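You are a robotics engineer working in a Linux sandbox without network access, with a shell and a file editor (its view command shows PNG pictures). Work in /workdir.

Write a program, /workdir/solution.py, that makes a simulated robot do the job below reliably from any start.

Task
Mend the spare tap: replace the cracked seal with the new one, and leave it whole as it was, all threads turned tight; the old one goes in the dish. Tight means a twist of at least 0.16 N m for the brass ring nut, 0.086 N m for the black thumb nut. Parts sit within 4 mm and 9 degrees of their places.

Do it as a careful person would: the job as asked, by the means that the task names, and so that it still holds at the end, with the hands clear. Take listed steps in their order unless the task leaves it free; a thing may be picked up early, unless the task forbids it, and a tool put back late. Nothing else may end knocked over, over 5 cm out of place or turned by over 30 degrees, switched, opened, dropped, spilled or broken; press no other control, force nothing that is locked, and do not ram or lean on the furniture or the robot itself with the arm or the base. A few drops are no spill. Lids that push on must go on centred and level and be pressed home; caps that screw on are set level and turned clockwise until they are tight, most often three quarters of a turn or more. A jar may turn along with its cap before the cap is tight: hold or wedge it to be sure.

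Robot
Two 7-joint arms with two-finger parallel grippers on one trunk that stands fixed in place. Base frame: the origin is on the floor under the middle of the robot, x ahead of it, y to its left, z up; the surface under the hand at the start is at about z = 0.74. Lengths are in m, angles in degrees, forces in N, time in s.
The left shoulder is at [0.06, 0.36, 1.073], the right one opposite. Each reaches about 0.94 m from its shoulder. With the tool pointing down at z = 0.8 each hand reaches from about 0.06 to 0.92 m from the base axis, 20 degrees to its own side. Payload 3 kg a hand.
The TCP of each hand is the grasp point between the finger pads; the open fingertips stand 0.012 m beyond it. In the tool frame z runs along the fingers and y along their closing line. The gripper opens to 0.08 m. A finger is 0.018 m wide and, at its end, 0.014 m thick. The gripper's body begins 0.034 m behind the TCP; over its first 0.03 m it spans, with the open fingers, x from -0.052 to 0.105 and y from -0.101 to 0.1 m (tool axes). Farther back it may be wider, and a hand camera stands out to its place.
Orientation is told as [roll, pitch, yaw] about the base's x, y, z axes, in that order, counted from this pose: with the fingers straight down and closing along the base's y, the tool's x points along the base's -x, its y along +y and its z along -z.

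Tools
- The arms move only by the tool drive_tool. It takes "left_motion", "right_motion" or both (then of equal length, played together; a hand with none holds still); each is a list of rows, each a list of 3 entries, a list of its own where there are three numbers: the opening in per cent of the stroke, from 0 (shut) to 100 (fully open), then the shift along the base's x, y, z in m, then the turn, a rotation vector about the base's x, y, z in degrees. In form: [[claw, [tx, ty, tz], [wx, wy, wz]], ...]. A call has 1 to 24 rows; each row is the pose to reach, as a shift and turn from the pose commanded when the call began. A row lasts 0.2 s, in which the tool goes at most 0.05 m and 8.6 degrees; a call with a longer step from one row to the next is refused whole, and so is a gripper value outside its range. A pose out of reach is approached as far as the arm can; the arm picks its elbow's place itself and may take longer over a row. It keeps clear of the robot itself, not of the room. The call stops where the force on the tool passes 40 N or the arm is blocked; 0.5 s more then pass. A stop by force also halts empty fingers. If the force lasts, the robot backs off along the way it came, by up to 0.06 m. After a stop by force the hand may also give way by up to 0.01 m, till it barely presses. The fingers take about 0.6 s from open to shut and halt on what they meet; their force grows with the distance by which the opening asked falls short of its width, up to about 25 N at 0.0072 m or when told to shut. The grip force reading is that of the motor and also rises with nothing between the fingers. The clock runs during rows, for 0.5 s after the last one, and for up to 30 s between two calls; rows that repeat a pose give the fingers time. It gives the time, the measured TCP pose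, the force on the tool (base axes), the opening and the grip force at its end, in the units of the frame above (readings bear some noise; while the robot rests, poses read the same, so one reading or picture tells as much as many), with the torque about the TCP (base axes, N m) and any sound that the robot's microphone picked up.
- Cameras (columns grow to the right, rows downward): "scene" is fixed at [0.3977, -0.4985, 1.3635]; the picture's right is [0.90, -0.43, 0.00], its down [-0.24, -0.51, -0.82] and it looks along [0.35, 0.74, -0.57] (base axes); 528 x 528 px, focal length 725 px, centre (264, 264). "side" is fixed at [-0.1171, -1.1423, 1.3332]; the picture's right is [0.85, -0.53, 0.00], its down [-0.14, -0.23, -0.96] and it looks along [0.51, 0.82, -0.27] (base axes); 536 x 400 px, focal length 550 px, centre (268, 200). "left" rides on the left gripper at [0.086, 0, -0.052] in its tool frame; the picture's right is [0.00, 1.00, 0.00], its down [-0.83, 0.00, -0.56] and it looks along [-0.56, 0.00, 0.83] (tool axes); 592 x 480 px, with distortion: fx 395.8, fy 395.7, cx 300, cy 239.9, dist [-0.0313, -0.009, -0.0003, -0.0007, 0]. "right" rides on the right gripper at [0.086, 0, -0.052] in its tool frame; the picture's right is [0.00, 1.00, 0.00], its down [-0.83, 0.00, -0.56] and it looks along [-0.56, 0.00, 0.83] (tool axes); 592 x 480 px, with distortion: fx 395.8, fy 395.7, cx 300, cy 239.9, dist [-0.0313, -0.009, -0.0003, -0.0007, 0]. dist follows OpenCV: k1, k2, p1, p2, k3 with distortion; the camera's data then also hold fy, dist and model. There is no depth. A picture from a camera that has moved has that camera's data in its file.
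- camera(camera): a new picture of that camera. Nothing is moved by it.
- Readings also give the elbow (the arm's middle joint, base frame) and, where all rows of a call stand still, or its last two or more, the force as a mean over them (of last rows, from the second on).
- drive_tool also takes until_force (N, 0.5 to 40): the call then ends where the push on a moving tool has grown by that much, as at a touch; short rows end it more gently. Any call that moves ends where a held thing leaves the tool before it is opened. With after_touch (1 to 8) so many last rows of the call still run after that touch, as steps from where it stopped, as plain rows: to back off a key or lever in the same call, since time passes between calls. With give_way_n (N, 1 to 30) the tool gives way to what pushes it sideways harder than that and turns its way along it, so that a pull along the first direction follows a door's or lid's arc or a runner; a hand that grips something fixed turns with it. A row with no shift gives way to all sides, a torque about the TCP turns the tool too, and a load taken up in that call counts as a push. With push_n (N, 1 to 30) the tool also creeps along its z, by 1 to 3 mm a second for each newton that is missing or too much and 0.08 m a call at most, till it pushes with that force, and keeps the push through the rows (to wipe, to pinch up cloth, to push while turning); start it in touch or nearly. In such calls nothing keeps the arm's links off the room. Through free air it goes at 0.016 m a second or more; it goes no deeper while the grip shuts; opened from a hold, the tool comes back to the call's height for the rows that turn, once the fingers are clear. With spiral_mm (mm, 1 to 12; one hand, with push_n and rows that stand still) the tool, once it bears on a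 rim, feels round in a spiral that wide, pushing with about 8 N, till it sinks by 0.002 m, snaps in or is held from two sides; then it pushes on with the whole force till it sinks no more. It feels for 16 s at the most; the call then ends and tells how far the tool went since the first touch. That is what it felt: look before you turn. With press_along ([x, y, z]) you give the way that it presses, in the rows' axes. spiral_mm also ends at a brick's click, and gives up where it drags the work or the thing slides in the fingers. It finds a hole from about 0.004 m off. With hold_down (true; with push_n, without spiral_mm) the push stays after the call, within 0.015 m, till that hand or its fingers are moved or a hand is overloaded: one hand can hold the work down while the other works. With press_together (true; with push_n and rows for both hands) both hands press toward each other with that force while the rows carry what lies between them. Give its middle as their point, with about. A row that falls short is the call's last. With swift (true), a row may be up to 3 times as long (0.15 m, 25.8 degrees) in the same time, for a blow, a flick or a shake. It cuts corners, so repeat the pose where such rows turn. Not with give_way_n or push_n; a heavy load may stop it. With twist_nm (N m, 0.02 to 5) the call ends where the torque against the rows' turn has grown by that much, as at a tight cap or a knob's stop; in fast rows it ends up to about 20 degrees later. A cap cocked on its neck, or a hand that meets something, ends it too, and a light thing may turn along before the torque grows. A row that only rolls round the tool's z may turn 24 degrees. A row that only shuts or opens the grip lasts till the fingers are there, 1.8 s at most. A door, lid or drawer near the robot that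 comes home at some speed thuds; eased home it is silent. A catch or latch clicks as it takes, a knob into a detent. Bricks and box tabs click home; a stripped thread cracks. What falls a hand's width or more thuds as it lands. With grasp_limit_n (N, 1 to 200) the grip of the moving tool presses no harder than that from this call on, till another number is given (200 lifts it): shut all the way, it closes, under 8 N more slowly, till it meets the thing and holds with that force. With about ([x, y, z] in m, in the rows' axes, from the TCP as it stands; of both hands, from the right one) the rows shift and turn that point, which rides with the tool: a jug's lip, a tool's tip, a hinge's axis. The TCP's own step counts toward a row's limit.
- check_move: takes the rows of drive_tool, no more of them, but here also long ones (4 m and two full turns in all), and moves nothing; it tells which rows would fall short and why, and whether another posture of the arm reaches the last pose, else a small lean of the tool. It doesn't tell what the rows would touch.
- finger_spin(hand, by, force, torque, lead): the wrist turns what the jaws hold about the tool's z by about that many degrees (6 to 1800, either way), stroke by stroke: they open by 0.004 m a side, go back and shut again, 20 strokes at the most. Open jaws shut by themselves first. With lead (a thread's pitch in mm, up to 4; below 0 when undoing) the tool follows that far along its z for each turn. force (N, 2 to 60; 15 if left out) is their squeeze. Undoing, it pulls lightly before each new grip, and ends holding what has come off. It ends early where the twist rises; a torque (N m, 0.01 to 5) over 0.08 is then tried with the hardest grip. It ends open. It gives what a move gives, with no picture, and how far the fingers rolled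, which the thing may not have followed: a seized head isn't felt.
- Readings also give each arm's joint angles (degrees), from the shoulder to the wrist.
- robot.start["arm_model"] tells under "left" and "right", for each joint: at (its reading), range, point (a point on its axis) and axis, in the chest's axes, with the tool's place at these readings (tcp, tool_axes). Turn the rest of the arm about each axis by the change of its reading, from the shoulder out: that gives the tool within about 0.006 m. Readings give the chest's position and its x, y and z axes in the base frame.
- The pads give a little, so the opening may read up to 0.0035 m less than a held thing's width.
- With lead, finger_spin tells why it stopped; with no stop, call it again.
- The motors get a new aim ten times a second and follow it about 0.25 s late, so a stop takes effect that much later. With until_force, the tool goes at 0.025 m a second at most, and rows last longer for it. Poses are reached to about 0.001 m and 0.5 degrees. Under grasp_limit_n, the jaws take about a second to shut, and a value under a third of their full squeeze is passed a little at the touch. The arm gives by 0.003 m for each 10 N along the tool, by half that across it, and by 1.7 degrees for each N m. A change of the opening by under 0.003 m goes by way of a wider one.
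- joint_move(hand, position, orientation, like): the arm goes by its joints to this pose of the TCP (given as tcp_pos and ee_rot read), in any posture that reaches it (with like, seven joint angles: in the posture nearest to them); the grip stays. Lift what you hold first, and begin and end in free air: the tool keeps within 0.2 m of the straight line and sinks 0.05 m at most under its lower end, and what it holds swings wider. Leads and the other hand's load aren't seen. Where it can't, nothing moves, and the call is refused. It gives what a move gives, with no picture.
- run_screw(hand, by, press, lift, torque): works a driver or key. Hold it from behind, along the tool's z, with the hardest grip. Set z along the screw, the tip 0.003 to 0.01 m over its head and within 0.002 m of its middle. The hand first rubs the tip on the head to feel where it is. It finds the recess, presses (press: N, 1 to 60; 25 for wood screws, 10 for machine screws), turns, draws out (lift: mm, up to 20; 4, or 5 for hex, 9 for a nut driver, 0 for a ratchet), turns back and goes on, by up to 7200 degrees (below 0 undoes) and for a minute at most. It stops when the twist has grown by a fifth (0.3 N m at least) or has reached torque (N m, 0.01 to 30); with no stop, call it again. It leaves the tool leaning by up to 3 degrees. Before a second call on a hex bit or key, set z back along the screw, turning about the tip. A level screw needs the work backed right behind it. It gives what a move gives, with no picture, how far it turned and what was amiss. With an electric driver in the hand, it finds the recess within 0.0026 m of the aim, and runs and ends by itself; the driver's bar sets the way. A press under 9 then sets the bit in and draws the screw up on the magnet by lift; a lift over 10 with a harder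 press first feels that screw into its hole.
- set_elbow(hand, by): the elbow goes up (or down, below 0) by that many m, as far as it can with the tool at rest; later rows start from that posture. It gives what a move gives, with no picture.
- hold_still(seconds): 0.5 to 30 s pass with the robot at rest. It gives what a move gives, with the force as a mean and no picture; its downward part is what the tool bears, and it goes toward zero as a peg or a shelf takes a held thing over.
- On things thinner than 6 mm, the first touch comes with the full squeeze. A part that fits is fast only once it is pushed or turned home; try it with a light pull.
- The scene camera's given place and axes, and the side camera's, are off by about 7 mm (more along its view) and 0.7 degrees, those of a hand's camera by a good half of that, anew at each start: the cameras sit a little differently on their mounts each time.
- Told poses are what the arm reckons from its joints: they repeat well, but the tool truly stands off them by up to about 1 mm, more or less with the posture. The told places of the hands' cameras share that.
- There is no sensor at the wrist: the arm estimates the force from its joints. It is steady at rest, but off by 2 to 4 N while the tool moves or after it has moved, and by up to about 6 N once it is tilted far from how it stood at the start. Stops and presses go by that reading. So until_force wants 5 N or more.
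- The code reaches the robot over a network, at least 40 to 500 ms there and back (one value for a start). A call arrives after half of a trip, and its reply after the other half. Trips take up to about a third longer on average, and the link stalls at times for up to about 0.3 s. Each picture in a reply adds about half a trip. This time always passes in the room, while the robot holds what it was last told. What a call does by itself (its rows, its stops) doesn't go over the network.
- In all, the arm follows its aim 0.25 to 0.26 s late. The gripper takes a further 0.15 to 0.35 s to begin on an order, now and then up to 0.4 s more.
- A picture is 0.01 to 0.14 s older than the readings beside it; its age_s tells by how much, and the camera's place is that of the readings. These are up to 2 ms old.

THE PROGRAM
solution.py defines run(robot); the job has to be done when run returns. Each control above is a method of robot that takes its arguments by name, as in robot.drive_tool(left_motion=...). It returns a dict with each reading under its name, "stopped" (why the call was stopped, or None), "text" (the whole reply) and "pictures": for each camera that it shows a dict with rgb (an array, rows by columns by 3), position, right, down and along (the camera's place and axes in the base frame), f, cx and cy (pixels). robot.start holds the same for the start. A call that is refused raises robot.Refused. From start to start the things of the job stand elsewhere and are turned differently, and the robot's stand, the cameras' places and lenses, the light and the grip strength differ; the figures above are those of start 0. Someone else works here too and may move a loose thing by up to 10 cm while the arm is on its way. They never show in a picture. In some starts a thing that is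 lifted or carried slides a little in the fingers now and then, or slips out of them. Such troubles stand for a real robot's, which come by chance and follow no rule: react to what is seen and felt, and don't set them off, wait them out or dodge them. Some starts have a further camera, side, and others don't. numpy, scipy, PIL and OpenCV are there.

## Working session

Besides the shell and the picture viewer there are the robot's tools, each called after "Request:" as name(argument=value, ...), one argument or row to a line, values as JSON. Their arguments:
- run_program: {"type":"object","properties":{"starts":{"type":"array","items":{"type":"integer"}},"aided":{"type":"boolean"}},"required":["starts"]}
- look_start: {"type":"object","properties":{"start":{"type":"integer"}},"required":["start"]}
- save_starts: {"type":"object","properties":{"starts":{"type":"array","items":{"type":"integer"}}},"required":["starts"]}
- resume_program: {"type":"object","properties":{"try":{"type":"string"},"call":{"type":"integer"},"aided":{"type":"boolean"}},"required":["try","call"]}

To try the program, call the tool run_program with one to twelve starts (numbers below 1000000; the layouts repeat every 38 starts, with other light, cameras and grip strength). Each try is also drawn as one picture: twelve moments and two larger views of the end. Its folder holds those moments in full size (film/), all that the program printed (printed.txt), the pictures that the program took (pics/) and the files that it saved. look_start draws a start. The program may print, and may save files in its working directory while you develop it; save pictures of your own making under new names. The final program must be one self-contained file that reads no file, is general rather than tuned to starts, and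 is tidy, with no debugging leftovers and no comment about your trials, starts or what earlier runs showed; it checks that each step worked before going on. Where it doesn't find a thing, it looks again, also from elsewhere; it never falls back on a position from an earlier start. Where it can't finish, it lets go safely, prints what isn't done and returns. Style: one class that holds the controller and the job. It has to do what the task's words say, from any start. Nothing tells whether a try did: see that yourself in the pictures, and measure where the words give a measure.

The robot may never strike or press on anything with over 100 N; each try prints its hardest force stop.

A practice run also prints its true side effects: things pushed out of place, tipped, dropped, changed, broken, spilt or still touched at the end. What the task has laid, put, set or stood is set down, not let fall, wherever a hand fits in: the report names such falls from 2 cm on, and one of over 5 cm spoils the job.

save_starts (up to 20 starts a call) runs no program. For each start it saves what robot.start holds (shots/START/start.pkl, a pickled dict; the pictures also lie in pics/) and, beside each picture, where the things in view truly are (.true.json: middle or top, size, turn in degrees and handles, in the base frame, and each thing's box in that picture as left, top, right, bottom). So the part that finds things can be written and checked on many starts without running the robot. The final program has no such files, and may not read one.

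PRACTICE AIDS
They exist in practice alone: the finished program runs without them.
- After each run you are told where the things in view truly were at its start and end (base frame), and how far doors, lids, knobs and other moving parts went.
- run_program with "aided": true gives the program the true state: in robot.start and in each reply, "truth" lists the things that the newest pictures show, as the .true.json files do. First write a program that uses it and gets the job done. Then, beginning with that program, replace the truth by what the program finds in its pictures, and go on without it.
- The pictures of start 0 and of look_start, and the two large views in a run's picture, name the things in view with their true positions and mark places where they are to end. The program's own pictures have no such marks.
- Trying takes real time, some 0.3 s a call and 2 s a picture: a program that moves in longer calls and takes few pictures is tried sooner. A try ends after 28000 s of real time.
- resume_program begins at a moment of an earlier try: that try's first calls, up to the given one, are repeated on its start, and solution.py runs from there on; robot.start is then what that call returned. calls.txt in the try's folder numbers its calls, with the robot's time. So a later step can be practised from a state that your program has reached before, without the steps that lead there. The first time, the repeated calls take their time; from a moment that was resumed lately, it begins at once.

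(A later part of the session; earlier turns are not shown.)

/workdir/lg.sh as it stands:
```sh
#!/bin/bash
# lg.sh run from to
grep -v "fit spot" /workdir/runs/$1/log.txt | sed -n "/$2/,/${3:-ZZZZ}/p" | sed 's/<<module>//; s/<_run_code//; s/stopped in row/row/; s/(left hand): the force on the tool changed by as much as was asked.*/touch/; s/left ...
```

Request:
run_program(
  starts=[36,0,24,2,3,5,6,8,10,13,14,15],
  aided=true,
)

```text
start 36: the program ran to its end; ended at 858 s after 200 calls; force stops 0; side effects: none; picture: runs/030_start36/film.png
truly, at the start (base frame, m): new seal middle [0.676, 0.146, 0.744], turned 136.0 degrees; swivel spout middle [0.809, 0.163, 0.814], turned -125.0 degrees; chrome handle middle [0.811, 0.215, 0.858], turned -90.0 degrees; brass ring nut middle [0.845, 0.215, 0.832], turned -90.0 degrees; chrome dome middle [0.845, 0.215, 0.845], turned -90.0 degrees; black thumb nut middle [0.845, 0.215, 0.871], turned -90.0 degrees; cracked seal middle [0.845, 0.215, 0.775], turned -90.0 degrees; dish inside top [0.714, 0.284, 0.744], turned -83.0 degrees; short siphon middle [0.81, -0.07, 0.827], turned -90.0 degrees; air valve middle [0.69, -0.09, 0.756], turned -90.0 degrees; wooden valve holder middle [0.69, -0.09, 0.748], turned -90.0 degrees; neck gasket middle [0.685, -0.185, 0.747], turned -90.0 degrees; pump chamber middle [0.775, -0.17, 0.764], turned -90.0 degrees; wooden siphon holder middle [0.81, -0.07, 0.77], turned -90.0 degrees; flask spout middle [0.666, -0.305, 0.751], turned -170.0 degrees; small pump flask middle [0.81, -0.324, 0.817], turned -90.0 degrees
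truly, at the end (base frame, m): new seal middle [0.676, 0.146, 0.744], turned 136.0 degrees; swivel spout middle [0.622, 0.016, 0.745], turned 163.0 degrees; chrome handle middle [0.631, 0.434, 0.746], turned -90.0 degrees; brass ring nut middle [0.705, 0.525, 0.746], turned 30.0 degrees; chrome dome middle [0.824, 0.534, 0.746], turned -90.0 degrees; black thumb nut middle [0.845, 0.375, 0.747], turned -72.0 degrees; cracked seal middle [0.845, 0.215, 0.775], turned -90.0 degrees; dish inside top [0.714, 0.284, 0.744], turned -83.0 degrees; dish middle [0.714, 0.284, 0.751], turned -83.0 degrees; flask spout middle [0.666, -0.305, 0.751], turned -170.0 degrees; red plunger middle [0.695, -0.51, 0.752], turned -90.0 degrees
truly, parts that move: door lever turns from 0 (shut) to 40 (open) degrees: -0 at the start, -0 to -0 on the way, -0 at the end
find the tap
plan where to lay the parts
take off the thumb nut
take off the handle
take off the dome
take off the ring nut
take off the spout
  the spout is nowhere to be seen
  the spout is nowhere to be seen
  the spout is nowhere to be seen
  the spout is nowhere to be seen
  the spout is nowhere to be seen
Not done: take off the spout; take off the old seal; put the old seal in the dish; fit the new seal; fit the spout; fit the ring nut; fit the dome; fit the handle; fit the thumb nut
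real 1206s cpu 113s sim 858s calls 200

start 0: the program ran to its end; ended at 781 s after 210 calls; force stops 0; side effects: none; picture: runs/030_start0/film.png
truly, at the start (base frame, m): new seal middle [0.781, -0.02, 0.744], turned -22.0 degrees; swivel spout middle [0.759, 0.063, 0.814], turned -125.0 degrees; chrome handle middle [0.761, 0.115, 0.858], turned -90.0 degrees; brass ring nut middle [0.795, 0.115, 0.832], turned -90.0 degrees; chrome dome middle [0.795, 0.115, 0.845], turned -90.0 degrees; black thumb nut middle [0.795, 0.115, 0.871], turned -90.0 degrees; cracked seal middle [0.795, 0.115, 0.775], turned -90.0 degrees; dish inside top [0.776, 0.256, 0.744], turned -88.0 degrees; short siphon middle [0.76, -0.17, 0.827], turned -90.0 degrees; air valve middle [0.64, -0.19, 0.756], turned -90.0 degrees; wooden valve holder middle [0.64, -0.19, 0.748], turned -90.0 degrees; wooden siphon holder middle [0.76, -0.17, 0.77], turned -90.0 degrees; pump chamber middle [0.725, -0.27, 0.764], turned -90.0 degrees; neck gasket middle [0.635, -0.285, 0.747], turned -90.0 degrees; dish middle [0.776, 0.256, 0.751], turned -88.0 degrees
truly, at the end (base frame, m): new seal middle [0.795, 0.115, 0.775], turned -82.0 degrees; swivel spout middle [0.621, -0.088, 0.774], turned -113.0 degrees; chrome handle middle [0.661, 0.305, 0.746], turned -90.0 degrees; brass ring nut middle [0.714, 0.404, 0.746], turned -90.0 degrees; chrome dome middle [0.795, 0.405, 0.746], turned -90.0 degrees; black thumb nut middle [0.606, 0.095, 0.747], turned -66.0 degrees; cracked seal middle [0.774, 0.257, 0.748], turned -59.0 degrees; dish inside top [0.776, 0.258, 0.744], turned -88.0 degrees; flask spout middle [0.616, -0.405, 0.751], turned -170.0 degrees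; dish middle [0.776, 0.258, 0.751], turned -88.0 degrees; neck gasket middle [0.635, -0.285, 0.747], turned -90.0 degrees; small pump flask middle [0.76, -0.423, 0.817], turned -90.0 degrees
truly, parts that move: door lever turns from 0 (shut) to 40 (open) degrees: -0 at the start, -0 to -0 on the way, -0 at the end
find the tap
plan where to lay the parts
take off the thumb nut
take off the handle
take off the dome
take off the ring nut
take off the spout
take off the old seal
put the old seal in the dish
fit the new seal
fit the spout
  the fingers shut at 0 mm, not on the spout
  the fingers shut at 0 mm, not on the spout
  the fingers shut at 0 mm, not on the spout
  the fingers shut at 0 mm, not on the spout
  the fingers shut at 0 mm, not on the spout
Not done: fit the spout; fit the ring nut; fit the dome; fit the handle; fit the thumb nut
real 1057s cpu 37s sim 781s calls 210

start 24: the program ran to its end; ended at 701 s after 151 calls; force stops 0; side effects: none; picture: runs/030_start24/film.png
truly, at the start (base frame, m): new seal middle [0.744, -0.083, 0.744], turned -39.0 degrees; swivel spout middle [0.759, 0.063, 0.814], turned -125.0 degrees; chrome handle middle [0.761, 0.115, 0.858], turned -90.0 degrees; brass ring nut middle [0.795, 0.115, 0.832], turned -90.0 degrees; chrome dome middle [0.795, 0.115, 0.845], turned -90.0 degrees; black thumb nut middle [0.795, 0.115, 0.871], turned -90.0 degrees; cracked seal middle [0.795, 0.115, 0.775], turned -90.0 degrees; dish inside top [0.644, 0.169, 0.744], turned 62.0 degrees; short siphon middle [0.76, -0.17, 0.827], turned -90.0 degrees; air valve middle [0.64, -0.19, 0.756], turned -90.0 degrees; neck gasket middle [0.635, -0.285, 0.747], turned -90.0 degrees; wooden valve holder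 middle [0.64, -0.19, 0.748], turned -90.0 degrees; pump chamber middle [0.725, -0.27, 0.764], turned -90.0 degrees; small pump flask middle [0.76, -0.424, 0.817], turned -90.0 degrees; flask spout middle [0.616, -0.405, 0.751], turned -170.0 degrees; wooden siphon holder middle [0.76, -0.17, 0.77], turned -90.0 degrees
truly, at the end (base frame, m): new seal middle [0.744, -0.083, 0.744], turned -39.0 degrees; swivel spout middle [0.759, 0.063, 0.814], turned -125.0 degrees; chrome handle middle [0.573, 0.326, 0.746], turned -110.0 degrees; brass ring nut middle [0.795, 0.115, 0.841], turned 17.0 degrees; chrome dome middle [0.795, 0.415, 0.746], turned -90.0 degrees; black thumb nut middle [0.595, 0.074, 0.747], turned -31.0 degrees; cracked seal middle [0.795, 0.115, 0.775], turned -90.0 degrees; dish inside top [0.644, 0.169, 0.744], turned 62.0 degrees; dish middle [0.644, 0.169, 0.751], turned 62.0 degrees; flask spout middle [0.616, -0.405, 0.751], turned -170.0 degrees; neck gasket middle [0.635, -0.285, 0.747], turned -90.0 degrees; small pump flask middle [0.76, -0.424, 0.817], turned -90.0 degrees
truly, parts that move: door lever turns from 0 (shut) to 40 (open) degrees: -0 at the start, -0 to -0 on the way, -0 at the end
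find the tap
plan where to lay the parts
take off the thumb nut
take off the handle
take off the dome
take off the ring nut
  the ring nut slipped out of the fingers
  the ring nut is nowhere to be seen
  the ring nut is nowhere to be seen
  the ring nut is nowhere to be seen
  the ring nut is nowhere to be seen
Not done: take off the ring nut; take off the spout; take off the old seal; put the old seal in the dish; fit the new seal; fit the spout; fit the ring nut; fit the dome; fit the handle; fit the thumb nut
real 980s cpu 43s sim 701s calls 151

start 2: the program ran to its end; ended at 788 s after 144 calls; force stops 0; side effects: mt nut is still touched; picture: runs/030_start2/film.png
truly, at the start (base frame, m): new seal middle [0.693, 0.024, 0.744], turned -62.0 degrees; swivel spout middle [0.759, 0.063, 0.814], turned -125.0 degrees; chrome handle middle [0.761, 0.115, 0.858], turned -90.0 degrees; brass ring nut middle [0.795, 0.115, 0.832], turned -90.0 degrees; chrome dome middle [0.795, 0.115, 0.845], turned -90.0 degrees; black thumb nut middle [0.795, 0.115, 0.871], turned -90.0 degrees; cracked seal middle [0.795, 0.115, 0.775], turned -90.0 degrees; dish inside top [0.705, 0.222, 0.744], turned -119.0 degrees; short siphon middle [0.76, -0.17, 0.827], turned -90.0 degrees; door lever middle [0.489, 0.772, 1.021], turned to -0.0 degrees (shut 0.0, open 40.0); air valve middle [0.64, -0.19, 0.756], turned -90.0 degrees; dish middle [0.705, 0.222, 0.751], turned -119.0 degrees; wooden valve holder middle [0.64, -0.19, 0.748], turned -90.0 degrees
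truly, at the end (base frame, m): new seal middle [0.693, 0.024, 0.744], turned -62.0 degrees; swivel spout middle [0.759, 0.063, 0.814], turned -125.0 degrees; chrome handle middle [0.623, 0.107, 0.746], turned -110.0 degrees; brass ring nut middle [0.654, 0.435, 0.939], turned -30.0 degrees; chrome dome middle [0.604, 0.225, 0.746], turned -90.0 degrees; black thumb nut middle [0.794, 0.275, 0.747], turned -72.0 degrees; cracked seal middle [0.795, 0.115, 0.775], turned -90.0 degrees; dish inside top [0.705, 0.222, 0.744], turned -119.0 degrees; dish middle [0.705, 0.222, 0.751], turned -119.0 degrees; tap leaflet middle [0.95, 0.258, 0.883], turned -87.0 degrees; door lever middle [0.489, 0.772, 1.021], turned to -0.0 degrees (shut 0.0, open 40.0); flask spout middle [0.616, -0.405, 0.751], turned -170.0 degrees; neck gasket middle [0.635, -0.285, 0.747], turned -90.0 degrees; small pump flask middle [0.76, -0.423, 0.817], turned -90.0 degrees
truly, parts that move: door lever turns from 0 (shut) to 40 (open) degrees: -0 at the start, -0 to -0 on the way, -0 at the end
find the tap
plan where to lay the parts
take off the thumb nut
take off the handle
take off the dome
take off the ring nut
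  the ring nut does not come undone
  something is in the way of the ring nut
  something is in the way of the ring nut
  something is in the way of the ring nut
  something is in the way of the ring nut
Not done: take off the ring nut; take off the spout; take off the old seal; put the old seal in the dish; fit the new seal; fit the spout; fit the ring nut; fit the dome; fit the handle; fit the thumb nut
  something is in the way of the ring nut
  something is in the way of the ring nut
  something is in the way of the ring nut
  something is in the way of the ring nut
  there is no free place for the ring nut
Not done: move the hand clear
real 1109s cpu 41s sim 788s calls 144

start 3: the program ran to its end; ended at 226 s after 158 calls; force stops 0; side effects: none; picture: runs/030_start3/film.png
truly, at the start (base frame, m): new seal middle [0.716, -0.037, 0.744], turned 103.0 degrees; swivel spout middle [0.759, 0.063, 0.814], turned -125.0 degrees; chrome handle middle [0.761, 0.115, 0.858], turned -90.0 degrees; brass ring nut middle [0.795, 0.115, 0.832], turned -90.0 degrees; chrome dome middle [0.795, 0.115, 0.845], turned -90.0 degrees; black thumb nut middle [0.795, 0.115, 0.871], turned -90.0 degrees; cracked seal middle [0.795, 0.115, 0.775], turned -90.0 degrees; dish inside top [0.741, 0.275, 0.744], turned -109.0 degrees; short siphon middle [0.76, -0.17, 0.827], turned -90.0 degrees; air valve middle [0.64, -0.19, 0.756], turned -90.0 degrees; wooden valve holder middle [0.64, -0.19, 0.748], turned -90.0 degrees; neck gasket middle [0.635, -0.285, 0.747], turned -90.0 degrees; pump chamber middle [0.725, -0.27, 0.764], turned -90.0 degrees; wooden siphon holder middle [0.76, -0.17, 0.77], turned -90.0 degrees; flask spout middle [0.616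, -0.405, 0.751], turned -170.0 degrees; dish middle [0.741, 0.275, 0.751], turned -109.0 degrees
truly, at the end (base frame, m): new seal middle [0.716, -0.037, 0.744], turned 103.0 degrees; swivel spout middle [0.759, 0.063, 0.814], turned -125.0 degrees; chrome handle middle [0.761, 0.115, 0.858], turned -90.0 degrees; brass ring nut middle [0.795, 0.115, 0.832], turned -90.0 degrees; chrome dome middle [0.795, 0.115, 0.845], turned -90.0 degrees; black thumb nut middle [0.795, 0.115, 0.871], turned -90.0 degrees; cracked seal middle [0.795, 0.115, 0.775], turned -90.0 degrees; dish inside top [0.741, 0.275, 0.744], turned -109.0 degrees; dish middle [0.741, 0.275, 0.751], turned -109.0 degrees; flask spout middle [0.616, -0.405, 0.751], turned -170.0 degrees; neck gasket middle [0.635, -0.285, 0.747], turned -90.0 degrees; small pump flask middle [0.76, -0.423, 0.817], turned -90.0 degrees
find the tap
  the pictures of the tap do not agree
  the pictures of the tap do not agree
  the pictures of the tap do not agree
  the pictures of the tap do not agree
  the pictures of the tap do not agree
Not done: find the tap; plan where to lay the parts; take off the thumb nut; take off the handle; take off the dome; take off the ring nut; take off the spout; take off the old seal; put the old seal in the dish; fit the new seal; fit the spout; fit the ring nut; fit the dome; fit the handle; fit the thumb nut
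real 315s cpu 21s sim 226s calls 158

start 5: the program ran to its end; ended at 1263 s after 294 calls; force stops 0; side effects: none; picture: runs/030_start5/film.png
truly, at the start (base frame, m): new seal middle [0.656, 0.06, 0.744], turned 85.0 degrees; swivel spout middle [0.759, 0.063, 0.814], turned -125.0 degrees; chrome handle middle [0.761, 0.115, 0.858], turned -90.0 degrees; brass ring nut middle [0.795, 0.115, 0.832], turned -90.0 degrees; chrome dome middle [0.795, 0.115, 0.845], turned -90.0 degrees; black thumb nut middle [0.795, 0.115, 0.871], turned -90.0 degrees; cracked seal middle [0.795, 0.115, 0.775], turned -90.0 degrees; dish inside top [0.75, 0.283, 0.744], turned -103.0 degrees; short siphon middle [0.76, -0.17, 0.827], turned -90.0 degrees; air valve middle [0.64, -0.19, 0.756], turned -90.0 degrees; pump chamber middle [0.725, -0.27, 0.764], turned -90.0 degrees; door lever middle [0.489, 0.772, 1.021], turned to -0.0 degrees (shut 0.0, open 40.0); wooden valve holder middle [0.64, -0.19, 0.748], turned -90.0 degrees; neck gasket middle [0.635, -0.285, 0.747], turned -90.0 degrees; small pump flask middle [0.76, -0.423, 0.817], turned -90.0 degrees; wooden siphon holder middle [0.76, -0.17, 0.77], turned -90.0 degrees
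truly, at the end (base frame, m): new seal middle [0.795, 0.115, 0.776], turned 85.0 degrees; swivel spout middle [0.758, 0.063, 0.813], turned -125.0 degrees; chrome handle middle [0.761, 0.115, 0.858], turned -91.0 degrees; brass ring nut middle [0.795, 0.115, 0.832], turned 30.0 degrees; chrome dome middle [0.795, 0.115, 0.845], turned -90.0 degrees; black thumb nut middle [0.795, 0.115, 0.871], turned -43.0 degrees; cracked seal middle [0.752, 0.284, 0.748], turned 76.0 degrees; dish inside top [0.75, 0.283, 0.744], turned -103.0 degrees; dish middle [0.75, 0.283, 0.751], turned -103.0 degrees; flask spout middle [0.616, -0.405, 0.751], turned -170.0 degrees; neck gasket middle [0.635, -0.285, 0.747], turned -90.0 degrees; small pump flask middle [0.76, -0.423, 0.817], turned -90.0 degrees
truly, parts that move: door lever turns from 0 (shut) to 40 (open) degrees: -0 at the start, -0 to -0 on the way, -0 at the end
find the tap
plan where to lay the parts
take off the thumb nut
take off the handle
take off the dome
take off the ring nut
take off the spout
take off the old seal
put the old seal in the dish
fit the new seal
fit the spout
fit the ring nut
fit the dome
fit the handle
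fit the thumb nut
The tap is mended.
real 1698s cpu 40s sim 1263s calls 294

start 6: the program ran to its end; ended at 256 s after 158 calls; force stops 0; side effects: none; picture: runs/030_start6/film.png
truly, at the start (base frame, m): new seal middle [0.672, 0.124, 0.744], turned 2.0 degrees; swivel spout middle [0.759, 0.063, 0.814], turned -125.0 degrees; chrome handle middle [0.761, 0.115, 0.858], turned -90.0 degrees; brass ring nut middle [0.795, 0.115, 0.832], turned -90.0 degrees; chrome dome middle [0.795, 0.115, 0.845], turned -90.0 degrees; black thumb nut middle [0.795, 0.115, 0.871], turned -90.0 degrees; cracked seal middle [0.795, 0.115, 0.775], turned -90.0 degrees; dish inside top [0.692, 0.254, 0.744], turned -74.0 degrees; short siphon middle [0.76, -0.17, 0.827], turned -90.0 degrees; air valve middle [0.64, -0.19, 0.756], turned -90.0 degrees; door lever middle [0.489, 0.772, 1.021], turned to -0.0 degrees (shut 0.0, open 40.0); wooden valve holder middle [0.64, -0.19, 0.748], turned -90.0 degrees; dish middle [0.692, 0.254, 0.751], turned -74.0 degrees; neck gasket middle [0.635, -0.285, 0.747], turned -90.0 degrees
truly, at the end (base frame, m): new seal middle [0.672, 0.124, 0.744], turned 2.0 degrees; swivel spout middle [0.759, 0.063, 0.814], turned -125.0 degrees; chrome handle middle [0.761, 0.115, 0.858], turned -90.0 degrees; brass ring nut middle [0.795, 0.115, 0.832], turned -90.0 degrees; chrome dome middle [0.795, 0.115, 0.845], turned -90.0 degrees; black thumb nut middle [0.795, 0.115, 0.871], turned -90.0 degrees; cracked seal middle [0.795, 0.115, 0.775], turned -90.0 degrees; dish inside top [0.692, 0.254, 0.744], turned -74.0 degrees; dish middle [0.692, 0.254, 0.751], turned -74.0 degrees; flask spout middle [0.616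, -0.405, 0.751], turned -170.0 degrees; neck gasket middle [0.635, -0.285, 0.747], turned -90.0 degrees; small pump flask middle [0.76, -0.423, 0.817], turned -90.0 degrees
truly, parts that move: door lever turns from 0 (shut) to 40 (open) degrees: -0 at the start, -0 to -0 on the way, -0 at the end
find the tap
  the pictures of the tap do not agree
  the pictures of the tap do not agree
  the pictures of the tap do not agree
  the pictures of the tap do not agree
  the pictures of the tap do not agree
Not done: find the tap; plan where to lay the parts; take off the thumb nut; take off the handle; take off the dome; take off the ring nut; take off the spout; take off the old seal; put the old seal in the dish; fit the new seal; fit the spout; fit the ring nut; fit the dome; fit the handle; fit the thumb nut
real 343s cpu 22s sim 256s calls 158

start 8: the program ran to its end; ended at 800 s after 147 calls; force stops 0; side effects: none; picture: runs/030_start8/film.png
truly, at the start (base frame, m): new seal middle [0.702, 0.018, 0.744], turned 92.0 degrees; swivel spout middle [0.759, 0.063, 0.814], turned -125.0 degrees; chrome handle middle [0.761, 0.115, 0.858], turned -90.0 degrees; brass ring nut middle [0.795, 0.115, 0.832], turned -90.0 degrees; chrome dome middle [0.795, 0.115, 0.845], turned -90.0 degrees; black thumb nut middle [0.795, 0.115, 0.871], turned -90.0 degrees; cracked seal middle [0.795, 0.115, 0.775], turned -90.0 degrees; dish inside top [0.738, 0.276, 0.744], turned -98.0 degrees; short siphon middle [0.76, -0.17, 0.827], turned -90.0 degrees; air valve middle [0.64, -0.19, 0.756], turned -90.0 degrees; wooden valve holder middle [0.64, -0.19, 0.748], turned -90.0 degrees; neck gasket middle [0.635, -0.285, 0.747], turned -90.0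 degrees; pump chamber middle [0.725, -0.27, 0.764], turned -90.0 degrees; small pump flask middle [0.76, -0.423, 0.817], turned -90.0 degrees; wooden siphon holder middle [0.76, -0.17, 0.77], turned -90.0 degrees; dish middle [0.738, 0.276, 0.751], turned -98.0 degrees
truly, at the end (base frame, m): new seal middle [0.702, 0.018, 0.744], turned 92.0 degrees; swivel spout middle [0.759, 0.063, 0.814], turned -125.0 degrees; chrome handle middle [0.62, 0.265, 0.746], turned -90.0 degrees; brass ring nut middle [0.795, 0.115, 0.841], turned -12.0 degrees; chrome dome middle [0.605, 0.005, 0.746], turned -70.0 degrees; black thumb nut middle [0.635, 0.065, 0.747], turned -71.0 degrees; cracked seal middle [0.795, 0.115, 0.775], turned -90.0 degrees; dish inside top [0.738, 0.276, 0.744], turned -98.0 degrees; dish middle [0.738, 0.276, 0.751], turned -98.0 degrees; flask spout middle [0.616, -0.405, 0.751], turned -170.0 degrees; neck gasket middle [0.635, -0.285, 0.747], turned -90.0 degrees; small pump flask middle [0.76, -0.423, 0.817], turned -90.0 degrees
truly, parts that move: door lever turns from 0 (shut) to 40 (open) degrees: -0 at the start, -0 to -0 on the way, -0 at the end
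find the tap
plan where to lay the parts
take off the thumb nut
take off the handle
take off the dome
take off the ring nut
  the ring nut does not come undone
  the ring nut slipped out of the fingers
  the ring nut is nowhere to be seen
  the ring nut is nowhere to be seen
  the ring nut is nowhere to be seen
Not done: take off the ring nut; take off the spout; take off the old seal; put the old seal in the dish; fit the new seal; fit the spout; fit the ring nut; fit the dome; fit the handle; fit the thumb nut
real 1045s cpu 40s sim 800s calls 147

start 10: the program ran to its end; ended at 860 s after 222 calls; force stops 0; side effects: none; picture: runs/030_start10/film.png
truly, at the start (base frame, m): new seal middle [0.67, 0.089, 0.744], turned -116.0 degrees; swivel spout middle [0.759, 0.063, 0.814], turned -125.0 degrees; chrome handle middle [0.761, 0.115, 0.858], turned -90.0 degrees; brass ring nut middle [0.795, 0.115, 0.832], turned -90.0 degrees; chrome dome middle [0.795, 0.115, 0.845], turned -90.0 degrees; black thumb nut middle [0.795, 0.115, 0.871], turned -90.0 degrees; cracked seal middle [0.795, 0.115, 0.775], turned -90.0 degrees; dish inside top [0.73, 0.264, 0.744], turned -108.0 degrees; air valve middle [0.64, -0.19, 0.756], turned -90.0 degrees; dish middle [0.73, 0.264, 0.751], turned -108.0 degrees; wooden valve holder middle [0.64, -0.19, 0.748], turned -90.0 degrees; short siphon middle [0.76, -0.17, 0.827], turned -90.0 degrees
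truly, at the end (base frame, m): new seal middle [0.67, 0.089, 0.744], turned -116.0 degrees; swivel spout middle [0.57, -0.045, 0.745], turned -171.0 degrees; chrome handle middle [0.581, 0.025, 0.746], turned -90.0 degrees; brass ring nut middle [0.795, 0.395, 0.746], turned 30.0 degrees; chrome dome middle [0.655, 0.345, 0.746], turned -110.0 degrees; black thumb nut middle [0.614, 0.155, 0.747], turned -72.0 degrees; cracked seal middle [0.795, 0.115, 0.775], turned -90.0 degrees; dish inside top [0.73, 0.264, 0.744], turned -108.0 degrees; dish middle [0.73, 0.264, 0.751], turned -108.0 degrees; flask spout middle [0.616, -0.405, 0.751], turned -170.0 degrees; neck gasket middle [0.635, -0.285, 0.747], turned -90.0 degrees; small pump flask middle [0.76, -0.424, 0.817], turned -90.0 degrees
truly, parts that move: door lever turns from 0 (shut) to 40 (open) degrees: -0 at the start, -0 to -0 on the way, -0 at the end
find the tap
  the pictures of the tap do not agree
plan where to lay the parts
take off the thumb nut
take off the handle
take off the dome
take off the ring nut
take off the spout
  the spout is nowhere to be seen
  the spout is nowhere to be seen
  the spout is nowhere to be seen
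  the spout is nowhere to be seen
  the spout is nowhere to be seen
Not done: take off the spout; take off the old seal; put the old seal in the dish; fit the new seal; fit the spout; fit the ring nut; fit the dome; fit the handle; fit the thumb nut
real 1240s cpu 115s sim 860s calls 222

start 13: the program ran to its end; ended at 1499 s after 337 calls; force stops 0; side effects: none; picture: runs/030_start13/film.png
truly, at the start (base frame, m): new seal middle [0.715, -0.054, 0.744], turned 104.0 degrees; swivel spout middle [0.759, 0.063, 0.814], turned -125.0 degrees; chrome handle middle [0.761, 0.115, 0.858], turned -90.0 degrees; brass ring nut middle [0.795, 0.115, 0.832], turned -90.0 degrees; chrome dome middle [0.795, 0.115, 0.845], turned -90.0 degrees; black thumb nut middle [0.795, 0.115, 0.871], turned -90.0 degrees; cracked seal middle [0.795, 0.115, 0.775], turned -90.0 degrees; dish inside top [0.704, 0.265, 0.744], turned -89.0 degrees; short siphon middle [0.76, -0.17, 0.827], turned -90.0 degrees; air valve middle [0.64, -0.19, 0.756], turned -90.0 degrees; wooden valve holder middle [0.64, -0.19, 0.748], turned -90.0 degrees; neck gasket middle [0.635, -0.285, 0.747], turned -90.0 degrees; pump chamber middle [0.725, -0.27, 0.764], turned -90.0 degrees
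truly, at the end (base frame, m): new seal middle [0.795, 0.115, 0.776], turned 172.0 degrees; swivel spout middle [0.758, 0.064, 0.813], turned -126.0 degrees; chrome handle middle [0.761, 0.115, 0.858], turned -91.0 degrees; brass ring nut middle [0.795, 0.115, 0.832], turned 30.0 degrees; chrome dome middle [0.795, 0.115, 0.845], turned -90.0 degrees; black thumb nut middle [0.795, 0.115, 0.871], turned -54.0 degrees; cracked seal middle [0.701, 0.264, 0.748], turned -97.0 degrees; dish inside top [0.704, 0.266, 0.744], turned -89.0 degrees; dish middle [0.704, 0.266, 0.751], turned -89.0 degrees; flask spout middle [0.616, -0.405, 0.751], turned -170.0 degrees; neck gasket middle [0.635, -0.285, 0.747], turned -90.0 degrees; small pump flask middle [0.76, -0.423, 0.817], turned -90.0 degrees
truly, parts that move: door lever turns from 0 (shut) to 40 (open) degrees: -0 at the start, -0 to -0 on the way, -0 at the end
find the tap
plan where to lay the parts
take off the thumb nut
take off the handle
take off the dome
take off the ring nut
take off the spout
take off the old seal
put the old seal in the dish
fit the new seal
fit the spout
fit the ring nut
fit the dome
fit the handle
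fit the thumb nut
The tap is mended.
real 1981s cpu 41s sim 1499s calls 337

start 14: the program ran to its end; ended at 776 s after 187 calls; force stops 0; side effects: none; picture: runs/030_start14/film.png
truly, at the start (base frame, m): new seal middle [0.688, 0.029, 0.744], turned 64.0 degrees; swivel spout middle [0.759, 0.063, 0.814], turned -125.0 degrees; chrome handle middle [0.761, 0.115, 0.858], turned -90.0 degrees; brass ring nut middle [0.795, 0.115, 0.832], turned -90.0 degrees; chrome dome middle [0.795, 0.115, 0.845], turned -90.0 degrees; black thumb nut middle [0.795, 0.115, 0.871], turned -90.0 degrees; cracked seal middle [0.795, 0.115, 0.775], turned -90.0 degrees; dish inside top [0.76, 0.304, 0.744], turned -114.0 degrees; short siphon middle [0.76, -0.17, 0.827], turned -90.0 degrees; air valve middle [0.64, -0.19, 0.756], turned -90.0 degrees; dish middle [0.76, 0.304, 0.751], turned -114.0 degrees; wooden valve holder middle [0.64, -0.19, 0.748], turned -90.0 degrees; wooden siphon holder middle [0.76, -0.17, 0.77], turned -90.0 degrees; pump chamber middle [0.725, -0.27, 0.764], turned -90.0 degrees; neck gasket middle [0.635, -0.285, 0.747], turned -90.0 degrees; flask leaflet middle [0.957, -0.245, 0.883], turned -90.0 degrees
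truly, at the end (base frame, m): new seal middle [0.688, 0.029, 0.744], turned 64.0 degrees; swivel spout middle [0.565, 0.362, 0.745], turned -160.0 degrees; chrome handle middle [0.581, 0.005, 0.746], turned -89.0 degrees; brass ring nut middle [0.695, 0.134, 0.746], turned -50.0 degrees; chrome dome middle [0.654, 0.305, 0.746], turned -90.0 degrees; black thumb nut middle [0.635, 0.105, 0.747], turned -71.0 degrees; cracked seal middle [0.795, 0.115, 0.775], turned -90.0 degrees; dish inside top [0.76, 0.304, 0.744], turned -114.0 degrees; flask spout middle [0.616, -0.405, 0.751], turned -170.0 degrees; dish middle [0.76, 0.304, 0.751], turned -114.0 degrees; neck gasket middle [0.635, -0.285, 0.747], turned -90.0 degrees; small pump flask middle [0.76, -0.423, 0.817], turned -90.0 degrees
truly, parts that move: door lever turns from 0 (shut) to 40 (open) degrees: -0 at the start, -0 to -0 on the way, -0 at the end
find the tap
plan where to lay the parts
take off the thumb nut
take off the handle
take off the dome
take off the ring nut
take off the spout
  the spout is nowhere to be seen
  the spout is nowhere to be seen
  the spout is nowhere to be seen
  the spout is nowhere to be seen
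  the spout is nowhere to be seen
Not done: take off the spout; take off the old seal; put the old seal in the dish; fit the new seal; fit the spout; fit the ring nut; fit the dome; fit the handle; fit the thumb nut
real 1128s cpu 107s sim 776s calls 187

start 15: the program ran to its end; ended at 1353 s after 321 calls; force stops 0; side effects: none; picture: runs/030_start15/film.png
truly, at the start (base frame, m): new seal middle [0.704, 0.068, 0.744], turned 55.0 degrees; swivel spout middle [0.759, 0.163, 0.814], turned -125.0 degrees; chrome handle middle [0.761, 0.215, 0.858], turned -90.0 degrees; brass ring nut middle [0.795, 0.215, 0.832], turned -90.0 degrees; chrome dome middle [0.795, 0.215, 0.845], turned -90.0 degrees; black thumb nut middle [0.795, 0.215, 0.871], turned -90.0 degrees; cracked seal middle [0.795, 0.215, 0.775], turned -90.0 degrees; dish inside top [0.709, 0.371, 0.744], turned -126.0 degrees; short siphon middle [0.76, -0.07, 0.827], turned -90.0 degrees; air valve middle [0.64, -0.09, 0.756], turned -90.0 degrees; wooden valve holder middle [0.64, -0.09, 0.748], turned -90.0 degrees; neck gasket middle [0.635, -0.185, 0.747], turned -90.0 degrees; pump chamber middle [0.725, -0.17, 0.764], turned -90.0 degrees; dish middle [0.709, 0.371, 0.751], turned -126.0 degrees; wooden siphon holder middle [0.76, -0.07, 0.77], turned -90.0 degrees; flask spout middle [0.616, -0.305, 0.751], turned -170.0 degrees
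truly, at the end (base frame, m): new seal middle [0.795, 0.215, 0.776], turned 109.0 degrees; swivel spout middle [0.758, 0.164, 0.813], turned -126.0 degrees; chrome handle middle [0.761, 0.215, 0.858], turned -91.0 degrees; brass ring nut middle [0.795, 0.215, 0.832], turned 29.0 degrees; chrome dome middle [0.795, 0.215, 0.845], turned -90.0 degrees; black thumb nut middle [0.795, 0.215, 0.871], turned -61.0 degrees; cracked seal middle [0.707, 0.371, 0.748], turned -120.0 degrees; dish inside top [0.709, 0.371, 0.744], turned -126.0 degrees; dish middle [0.709, 0.371, 0.751], turned -126.0 degrees; flask spout middle [0.616, -0.305, 0.751], turned -170.0 degrees; red plunger middle [0.645, -0.51, 0.752], turned -90.0 degrees; pump bellows middle [0.71, -0.43, 0.76], turned -90.0 degrees
truly, parts that move: door lever turns from 0 (shut) to 40 (open) degrees: -0 at the start, -0 to -0 on the way, -0 at the end
find the tap
plan where to lay the parts
take off the thumb nut
take off the handle
take off the dome
take off the ring nut
take off the spout
take off the old seal
put the old seal in the dish
fit the new seal
  the fingers shut at 0 mm, not on the new seal
fit the spout
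fit the ring nut
fit the dome
fit the handle
fit the thumb nut
The tap is mended.
real 1807s cpu 40s sim 1353s calls 321
```

```bash
cd /workdir && for s in 36 10 14; do echo "=== $s"; ./lg.sh 030_start$s "take off the spout" "nowhere" | head -40; done
```

```text
=== 36
== take off the spout
#90 574s move n21 p[815.1 169.5 927.6] r[0 0 -124.7] F[0 0 -1] Tz0.04 w50.5 
#91 LOOK look<take_from_post<remove
 fit match SPOUT [846.1 214.5 778.4] y-125.6 t0.7 q0.51 d[-0.1 -0.5 -2]
#92 577s move n5 p[814.1 170.6 832.5] r[-0.1 0 -125.5] F[0 -1 1] Tz0.01 w38.3 
#93 579s feel n6 p[814.6 170.2 812.3] r[-0.1 0 -125.5] F[0 -1 1] Tz0.19 w38.3 
#94 580s close_on n1 grasp=200 p[814.5 170.2 812.4] r[0 0.1 -125.5] F[-0 -1 1] Tz0.15 w16.8 
 T spout [809 162 814] y-125 t1 f0.777
 T cracked seal [845 215 776] y-90 t0 f0.771
#95 585s take_from_post<remove n23 until=14 p[814.4 170.3 928] r[0 0.1 -125.5] F[0 -0 -3] Tz0.04 w16.8 
 T spout [809 163 929] y-125 t1 f0.893
 T cracked seal [845 215 775] y-90 t0 f0.771
#96 593s move n14 p[644.5 13.3 847] r[0.1 -0.1 160.1] F[0 0 -2] Tz0.13 w16.8 
 T spout [635 17 848] y161 t1 f0.812
#97 LOOK look<set_down<park
 fit match SPOUT [695.6 -4.4 814.1] y-199.6 t0.8 q0.53 d[-0.5 0.8 -0.7]
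 fit match SPOUT [695.6 -4.4 814.1] y-199.6 t0.9 q0.53 d[-0.5 0.8 -0.7]
 fit match SPOUT [695.6 -4.4 814.1] y-199.6 t0.9 q0.53 d[-0 0 -0]
#98 594s move n3 p[645 12.5 799.2] r[-0.3 -0.5 159.6] F[-0 0 -1] Tz-0.04 w16.8 
 T spout [636 16 801] y160 t1 f0.765
#99 597s feel n7 p[646.4 13.1 772.9] r[0 -0.9 159.7] F[-1 0 2] Tz0.03 w16.8 
 T spout [637 16 774] y160 t0 f0.739
#100 598s set_opening n1 p[646.1 13 773] r[0 -0.8 159.7] F[-0 -0 0] Tz0.05 w38.6 
 T spout [621 17 745] y166 t37 f0.665
#101 599s move n3 p[645.9 12.9 847.4] r[0 -0.8 159.7] F[0 0 -0] Tz0.03 w38.6 
 T spout [622 16 745] y163 t38 f0.662
#102 LOOK look<park<remove
 fit match SPOUT [693.8 -3.7 740.4] y-200.9 t0 q0.15 d[-3.2 1 0]
#103 605s move n20 p[756.4 145.2 990.5] r[-0.1 -0.1 -90.3] F[-0 -0 -0] Tz0.10 w38.6 
#104 LOOK look<search<park
#105 611s move n15 p[676.3 115.1 1000.7] r[-0.2 0.1 0.2] F[1 0 -1] Tz-0.07 w38.6 
#106 LOOK look<search<park
#107 619s move n24 p[756.3 215 1000.7] r[-0.1 -0.1 179.8] F[-0 -1 -1] Tz0.04 w38.6 
#108 620s move n2 p[756.4 215 990.2] r[-0.1 -0.1 -179.9] F[0 -0 -1] Tz0.19 w38.6 
#109 LOOK look<search<park
#110 628s move n24 p[660.3 301.2 1030.9] r[0 -0.3 -7.7] F[0 -0 0] Tz0.13 w38.6 
#111 629s move n3 p[656 305.7 1030.7] r[0 -0.1 -0.2] F[-0 -1 -1] Tz-0.03 w38.6 
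#112 LOOK look<search<park
#113 635s move n16 p[756.8 434.8 990.5] r[0 0.1 -90.1] F[0 -1 -1] Tz0.21 w38.6 
#114 LOOK look<search<park
=== 10
== take off the spout
#122 620s move n21 p[762.9 68.7 927.9] r[-0.2 0 -124.5] F[2 -0 0] Tz0.08 w50.3 
#123 LOOK look<take_from_post<remove
 fit match SPOUT [793.8 113.7 778.6] y-125.6 t0.5 q0.58 d[-0.3 -0.6 -2.1]
#124 622s move n5 p[761.9 69.3 832.7] r[-0.2 0 -125.3] F[1 0 -0] Tz0.18 w38.5 
#125 624s feel n6 p[762.4 69.1 812.8] r[-0.2 0 -125.3] F[1 -1 0] Tz0.21 w38.5 
#126 625s close_on n1 grasp=200 p[762.5 69.1 812.9] r[-0.2 0.1 -125.8] F[1 -1 0] Tz0.23 w16.6 
 T spout [758 63 814] y-126 t1 f0.777
 T cracked seal [795 115 776] y-90 t0 f0.771
#127 630s take_from_post<remove n23 until=14 p[762.7 69.9 927.8] r[-0.2 0 -125.8] F[1 -1 -3] Tz0.16 w16.6 
 T spout [758 64 929] y-126 t1 f0.892
 T cracked seal [795 115 775] y-90 t0 f0.771
#128 636s move n14 p[602 -47.1 847.6] r[-0.2 0 159.6] F[2 0 -1] Tz0.28 w16.6 
 T spout [595 -44 849] y160 t1 f0.812
#129 LOOK look<set_down<park
 fit match SPOUT [653.6 -66.8 815] y-200.6 t0.9 q0.50 d[-0.3 -1.3 -0.3]
 fit match SPOUT [653.6 -66.9 815] y-200.6 t0.9 q0.50 d[-0.3 -1.4 -0.3]
 fit match SPOUT [653.6 -66.8 815] y-200.6 t0.9 q0.50 d[0 0 -0]
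#130 638s move n3 p[602.8 -46.4 799.4] r[-0.2 -0.7 160.1] F[1 -0 -2] Tz0.13 w16.6 
 T spout [596 -44 800] y160 t0 f0.765
#131 640s feel n7 p[603.5 -46.6 773] r[-0.2 -0.6 160.2] F[1 0 0] Tz0.17 w16.6 
 T spout [596 -44 774] y160 t1 f0.738
#132 641s set_opening n1 p[603 -46.6 772.1] r[-0.2 -0.9 160.2] F[1 -0 -0] Tz0.42 w38.9 
 T spout [575 -43 746] y168 t35 f0.667
#133 642s move n3 p[603.5 -47.6 847.6] r[-0.2 -0.8 160.2] F[1 -1 0] Tz0.29 w38.9 
 T spout [570 -45 745] y-171 t37 f0.663
#134 LOOK look<park<remove
 fit match SPOUT [654.1 -68.1 740.6] y-198.5 t0 q0.11 d[-0.9 -2.4 -0.1]
#135 648s move n20 p[704.5 44.3 990.7] r[0 -0.1 -90] F[0 -0 0] Tz0.25 w38.9 
#136 LOOK look<search<park
#137 654s move n15 p[623.8 14 1001.2] r[0 -0.2 -0.1] F[1 -0 -1] Tz0.09 w38.9 
#138 LOOK look<search<park
#139 662s move n24 p[704.1 114.6 1000.6] r[0 0.1 180] F[2 -2 0] Tz0.22 w38.9 
#140 662s move n2 p[704 114.2 990.4] r[0 0.1 -179.9] F[2 -1 0] Tz0.21 w38.9 
#141 LOOK look<search<park
#142 670s move n24 p[608.6 200.9 1030.4] r[0.1 0.2 -7.6] F[2 -0 2] Tz0.21 w38.9 
#143 671s move n3 p[604.2 204.5 1030.7] r[0.2 0.2 -0.1] F[2 -2 0] Tz0.21 w38.9 
#144 LOOK look<search<park
#145 676s move n10 p[617.5 329.1 910.3] r[0 0.2 -2.9] F[1 0 0] Tz0.10 w38.9 
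#146 LOOK look<inspect<search
=== 14
== take off the spout
#90 544s move n19 p[763.5 69.2 926.3] r[-0.2 0 -125.1] F[-0 1 0] Tz0.05 w50.3 
#91 LOOK look<take_from_post<remove
 fit match SPOUT [795.6 114.3 777.6] y-124.7 t1.5 q0.52 d[0.4 -0.3 -1.7]
#92 546s move n5 p[763.6 69.1 831.2] r[-0.2 0 -124.6] F[-0 1 -1] Tz0.01 w38.5 
#93 548s feel n5 p[763.7 69.1 811.8] r[-0.2 0 -124.6] F[1 3 1] Tz0.18 w38.5 
#94 549s close_on n1 grasp=200 p[763.7 69.1 811.7] r[-0.2 0.1 -124.6] F[1 2 1] Tz0.09 w16.6 
 T spout [759 62 814] y-124 t1 f0.777
 T cracked seal [795 115 776] y-90 t0 f0.771
#95 554s take_from_post<remove n23 until=14 p[764.4 69 926.2] r[-0.2 0 -124.6] F[1 0 -2] Tz-0.12 w16.6 
 T spout [760 62 928] y-124 t1 f0.892
 T cracked seal [795 115 775] y-90 t0 f0.771
#96 560s move n13 p[583.1 365.6 847.1] r[-0.1 0.2 -159.9] F[0 0 -1] Tz-0.12 w16.6 
 T spout [575 363 849] y-160 t1 f0.812
#97 LOOK look<set_down<park
 fit match SPOUT [635.2 384.7 814.3] y-159.9 t1 q0.48 d[0 0.1 -0.5]
 fit match SPOUT [635.2 384.7 814.3] y-158.7 t1 q0.47 d[0 0.1 -0.5]
 fit match SPOUT [635.2 384.7 814.3] y-158.7 t1 q0.47 d[0 -0 0]
#98 562s move n3 p[583.6 366.1 798] r[-0.3 -0.7 -159.9] F[0 1 -2] Tz0.10 w16.6 
 T spout [575 364 800] y-160 t1 f0.764
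#99 564s feel n7 p[584.1 365.8 772.1] r[-0.3 -0.6 -159.8] F[0 1 1] Tz-0.09 w16.6 
 T spout [576 364 774] y-160 t1 f0.738
#100 565s set_opening n1 p[584 365.6 771.2] r[-0.8 -0.9 -159.8] F[0 1 0] Tz-0.07 w38.9 
 T spout [565 362 745] y-160 t37 f0.665
#101 566s move n3 p[584 365.3 846.8] r[-0.7 -0.9 -159.8] F[1 1 -0] Tz-0.06 w38.9 
#102 LOOK look<park<remove
 fit match SPOUT [633.8 382.2 739.4] y-158.1 t0 q0.15 d[-1.9 -2.7 0.1]
#103 572s move n24 p[625.1 394.3 999.2] r[-0.1 0.1 0] F[1 0 0] Tz-0.02 w38.9 
#104 574s move n2 p[625.1 394.4 999.2] r[-0.1 0 -0.3] F[1 0 1] Tz-0.06 w38.9 
#105 LOOK look<search<park
#106 579s move n15 p[705.8 334.6 989.1] r[0 0 -90.1] F[0 -0 1] Tz0.12 w38.9 
#107 LOOK look<search<park
#108 586s move n16 p[605.4 204.8 1029.2] r[0.2 0.2 -0.1] F[1 0 -1] Tz0.00 w38.9 
#109 LOOK look<search<park
#110 590s move n9 p[745.1 375.1 989.7] r[-0.2 -0.2 -0.1] F[0 0 1] Tz0.07 w38.9 
#111 LOOK look<search<park
#112 597s move n24 p[705.7 114.9 989.3] r[-0.1 0 179.9] F[0 2 0] Tz0.04 w38.9 
#113 598s move n2 p[705.2 114.9 989.2] r[-0.1 0 -180] F[1 1 0] Tz0.07 w38.9 
#114 LOOK look<search<park
#115 605s move n24 p[624.7 14.6 998.6] r[-0.1 -0.1 0.1] F[1 2 1] Tz-0.19 w38.9 
```

```bash
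cd /workdir && for s in 0 5 13 15; do echo "=== $s"; ./lg.sh 030_start$s "take off the spout" "take off the old" | tail -14; done; ./lg.sh 030_start0 "fit the spout" "fingers shut" | head -40
```

```text
=== 0
 T spout [623 1 849] y-120 t1 f0.813
 fit match SPOUT [654.9 55.8 814.8] y-120.1 t0.7 q0.50 d[0.2 -0.1 -0.6]
 fit match SPOUT [654.9 55.8 814.8] y-121 t0.8 q0.50 d[0.2 -0.1 -0.6]
 fit match SPOUT [654.9 55.8 814.8] y-120.2 t0.8 q0.50 d[0 -0 -0]
#97 554s move n3 p[627.7 8.1 798.2] r[0 -0.7 -120.1] F[2 -0 -3] Tz0.17 w16.6 
 T spout [623 0 800] y-120 t0 f0.765
#98 556s feel n7 p[628.2 8.6 773] r[0 -0.8 -120.1] F[1 1 -1] Tz0.20 w16.6 
 T spout [623 1 775] y-120 t0 f0.74
#99 557s set_opening n1 p[627.8 8.3 772.2] r[0 -0.3 -120.1] F[2 0 -1] Tz0.18 w38.8 
 T spout [623 0 774] y-120 t0 f0.74
#100 559s move n3 p[627.7 9.2 847.3] r[0 -0.3 -120.1] F[-0 -0 -1] Tz0.06 w38.8 
#101 LOOK look<park<remove
 fit match SPOUT [654.9 55.5 739.2] y-120.3 t0 q0.52 d[-0.6 0.1 -1.2]
== take off the old seal
=== 5
 T spout [617 374 849] y-139 t1 f0.812
 fit match SPOUT [665.5 415.6 814.5] y-139.2 t1 q0.47 d[-0.3 -0.2 -0.7]
 fit match SPOUT [665.5 415.6 814.5] y-139.1 t1.1 q0.48 d[-0.2 -0.2 -0.7]
 fit match SPOUT [665.5 415.6 814.5] y-139.1 t1.1 q0.48 d[-0 0 -0]
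#97 563s move n3 p[624.6 381.4 799] r[-0.8 -0.8 -140.4] F[1 1 -3] Tz0.06 w16.7 
 T spout [617 375 800] y-140 t1 f0.765
#98 565s feel n7 p[625 380.5 773.2] r[-0.5 -0.8 -140.5] F[1 0 -1] Tz-0.24 w16.7 
 T spout [618 374 775] y-140 t0 f0.74
#99 566s set_opening n1 p[624.9 380.4 772.1] r[-0.5 -0.8 -140.5] F[1 -0 -0] Tz-0.25 w38.6 
 T spout [618 374 774] y-140 t0 f0.74
#100 568s move n3 p[624.1 380.8 847.5] r[-0.4 -0.7 -140.5] F[1 1 -0] Tz-0.06 w38.6 
#101 LOOK look<park<remove
 fit match SPOUT [666.9 415.3 739] y-139.3 t0 q0.53 d[0.2 -0.1 -1.3]
== take off the old seal
=== 13
#97 LOOK look<set_down<park
 fit match SPOUT [693.4 115.3 814.4] y-141.4 t0.9 q0.55 d[-0.1 0.1 -0.5]
 fit match SPOUT [693.4 115.3 814.4] y-141.4 t0.9 q0.55 d[-0.2 0.2 -0.5]
 fit match SPOUT [693.4 115.3 814.4] y-141.4 t0.9 q0.55 d[-0 0 -0]
#98 614s move n3 p[652.5 80.3 797.9] r[0.9 -0.7 -138.8] F[1 2 -1] Tz0.14 w16.8 
 T spout [647 75 800] y-139 t1 f0.764
#99 616s feel n7 p[652.6 79.8 772.7] r[0.8 -1 -138.9] F[1 2 1] Tz0.14 w16.8 
 T spout [647 74 775] y-139 t0 f0.74
#100 618s set_opening n1 p[652.5 79.8 771.2] r[0.6 -0.7 -138.9] F[0 1 -1] Tz0.16 w38.8 
 T spout [647 74 774] y-139 t0 f0.74
#101 619s move n3 p[652.3 80.1 846.4] r[0.6 -0.7 -138.8] F[1 2 -1] Tz0.03 w38.8 
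#102 LOOK look<park<remove
 fit match SPOUT [693.9 115.8 738.5] y-139 t0 q0.53 d[0.1 0.3 -1.2]
== take off the old seal
=== 15
 T spout [637 185 848] y-140 t1 f0.812
 fit match SPOUT [686.4 224.9 815] y-138.6 t1.1 q0.45 d[0.3 -0.3 -0.7]
 fit match SPOUT [686.5 224.8 815] y-138.6 t1.1 q0.45 d[0.4 -0.4 -0.7]
 fit match SPOUT [686.5 224.8 815] y-138.6 t1.1 q0.45 d[0 -0 -0]
#98 590s move n3 p[642.6 191.2 799.6] r[-0.1 -1.2 -141.4] F[-0 -1 -2] Tz0.09 w16.6 
 T spout [636 186 801] y-141 t0 f0.766
#99 592s feel n7 p[643.1 191.5 773.4] r[-0.2 -1.3 -141.4] F[-1 -2 -3] Tz0.08 w16.6 
 T spout [636 186 775] y-141 t0 f0.74
#100 594s set_opening n1 p[643.1 191.6 773.5] r[-0.2 -1.3 -141.4] F[-1 0 -2] Tz0.07 w38.7 
 T spout [636 186 774] y-141 t0 f0.74
#101 595s move n3 p[643.1 191.6 847.9] r[-0.5 -1.4 -141.5] F[-2 -0 -1] Tz-0.08 w38.7 
#102 LOOK look<park<remove
 fit match SPOUT [686.4 225.1 739.3] y-140.4 t0 q0.47 d[0.3 0.3 -1.6]
== take off the old seal
== fit the spout
#166 684s move n24 p[650 83.2 940.6] r[0.1 -0.1 -44] F[2 1 -2] Tz0.14 w50.4 
#167 687s move n14 p[627.4 7.8 846.4] r[-0.1 0 -120.4] F[0 -1 -1] Tz0.18 w50.4 
 T spout [621 -66 775] y-114 t0 f0.74
#168 LOOK look<pick<fetch
 T spout [621 -88 774] y-113 t0 f0.74
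 fit match SPOUT [659.9 54.5 740.7] y-117 t0 q0.06 d[5 -1 0.3]
#169 694s move n21 p[698.9 -14.5 845.8] r[-0.2 -0.1 16.3] F[0 -1 -1] Tz0.08 w50.4 
#170 LOOK look<pick<fetch
 fit match SPOUT [646 -28.9 738.7] y17.2 t0 q0.40 d[0.3 0.8 -1.7]
#171 695s move n3 p[698.6 -12.7 791.7] r[-0.1 0 17.3] F[1 0 0] Tz0.13 w38.4 
#172 697s feel n5 p[698.8 -12.9 772.8] r[-0.1 0 17.3] F[0 0 -1] Tz0.16 w38.4 
#173 698s close_on n1 grasp=200 p[698.8 -12.9 772.5] r[-0.1 0 17.3] F[-0 0 -2] Tz0.18 w0 
#174 700s set_opening n1 p[698.8 -12.9 772.5] r[-0.1 0 17.3] F[-0 0 -1] Tz0.18 w39 
== the fingers shut at 0 mm, not on the spout
== Not done: fit the spout; fit the ring nut; fit the dome; fit the handle; fit the thumb nut
#207 768s set_opening n1 p[697.2 -7.9 773.1] r[0 0.2 22.2] F[0 0 0] Tz0.07 w51 
#208 776s back_off<withdraw n17 until=20 p[696.6 -8.2 940] r[0 0.2 22.2] F[-0 -1 -2] Tz0.08 w51 
#209 777s set_opening<withdraw n1 p[696.8 -8.3 940.4] r[-0.4 -0.2 22.2] F[-0 -1 -2] Tz0.06 w80 
#210 781s move n15 p[499.4 299.4 1059.7] r[0.1 -0.4 -0.1] F[1 -1 -2] Tz0.12 w80 
tap [794.9 115.8 740.4] y-0 t0 mount [-1 0.6 -3] {'handle': '[794.9 115.8 852.4] y-181 t0', 'spout': '[794.9 115.8 780.4] y-124.8 t0'}
== real 1057s cpu 37s sim 781s calls 210
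```

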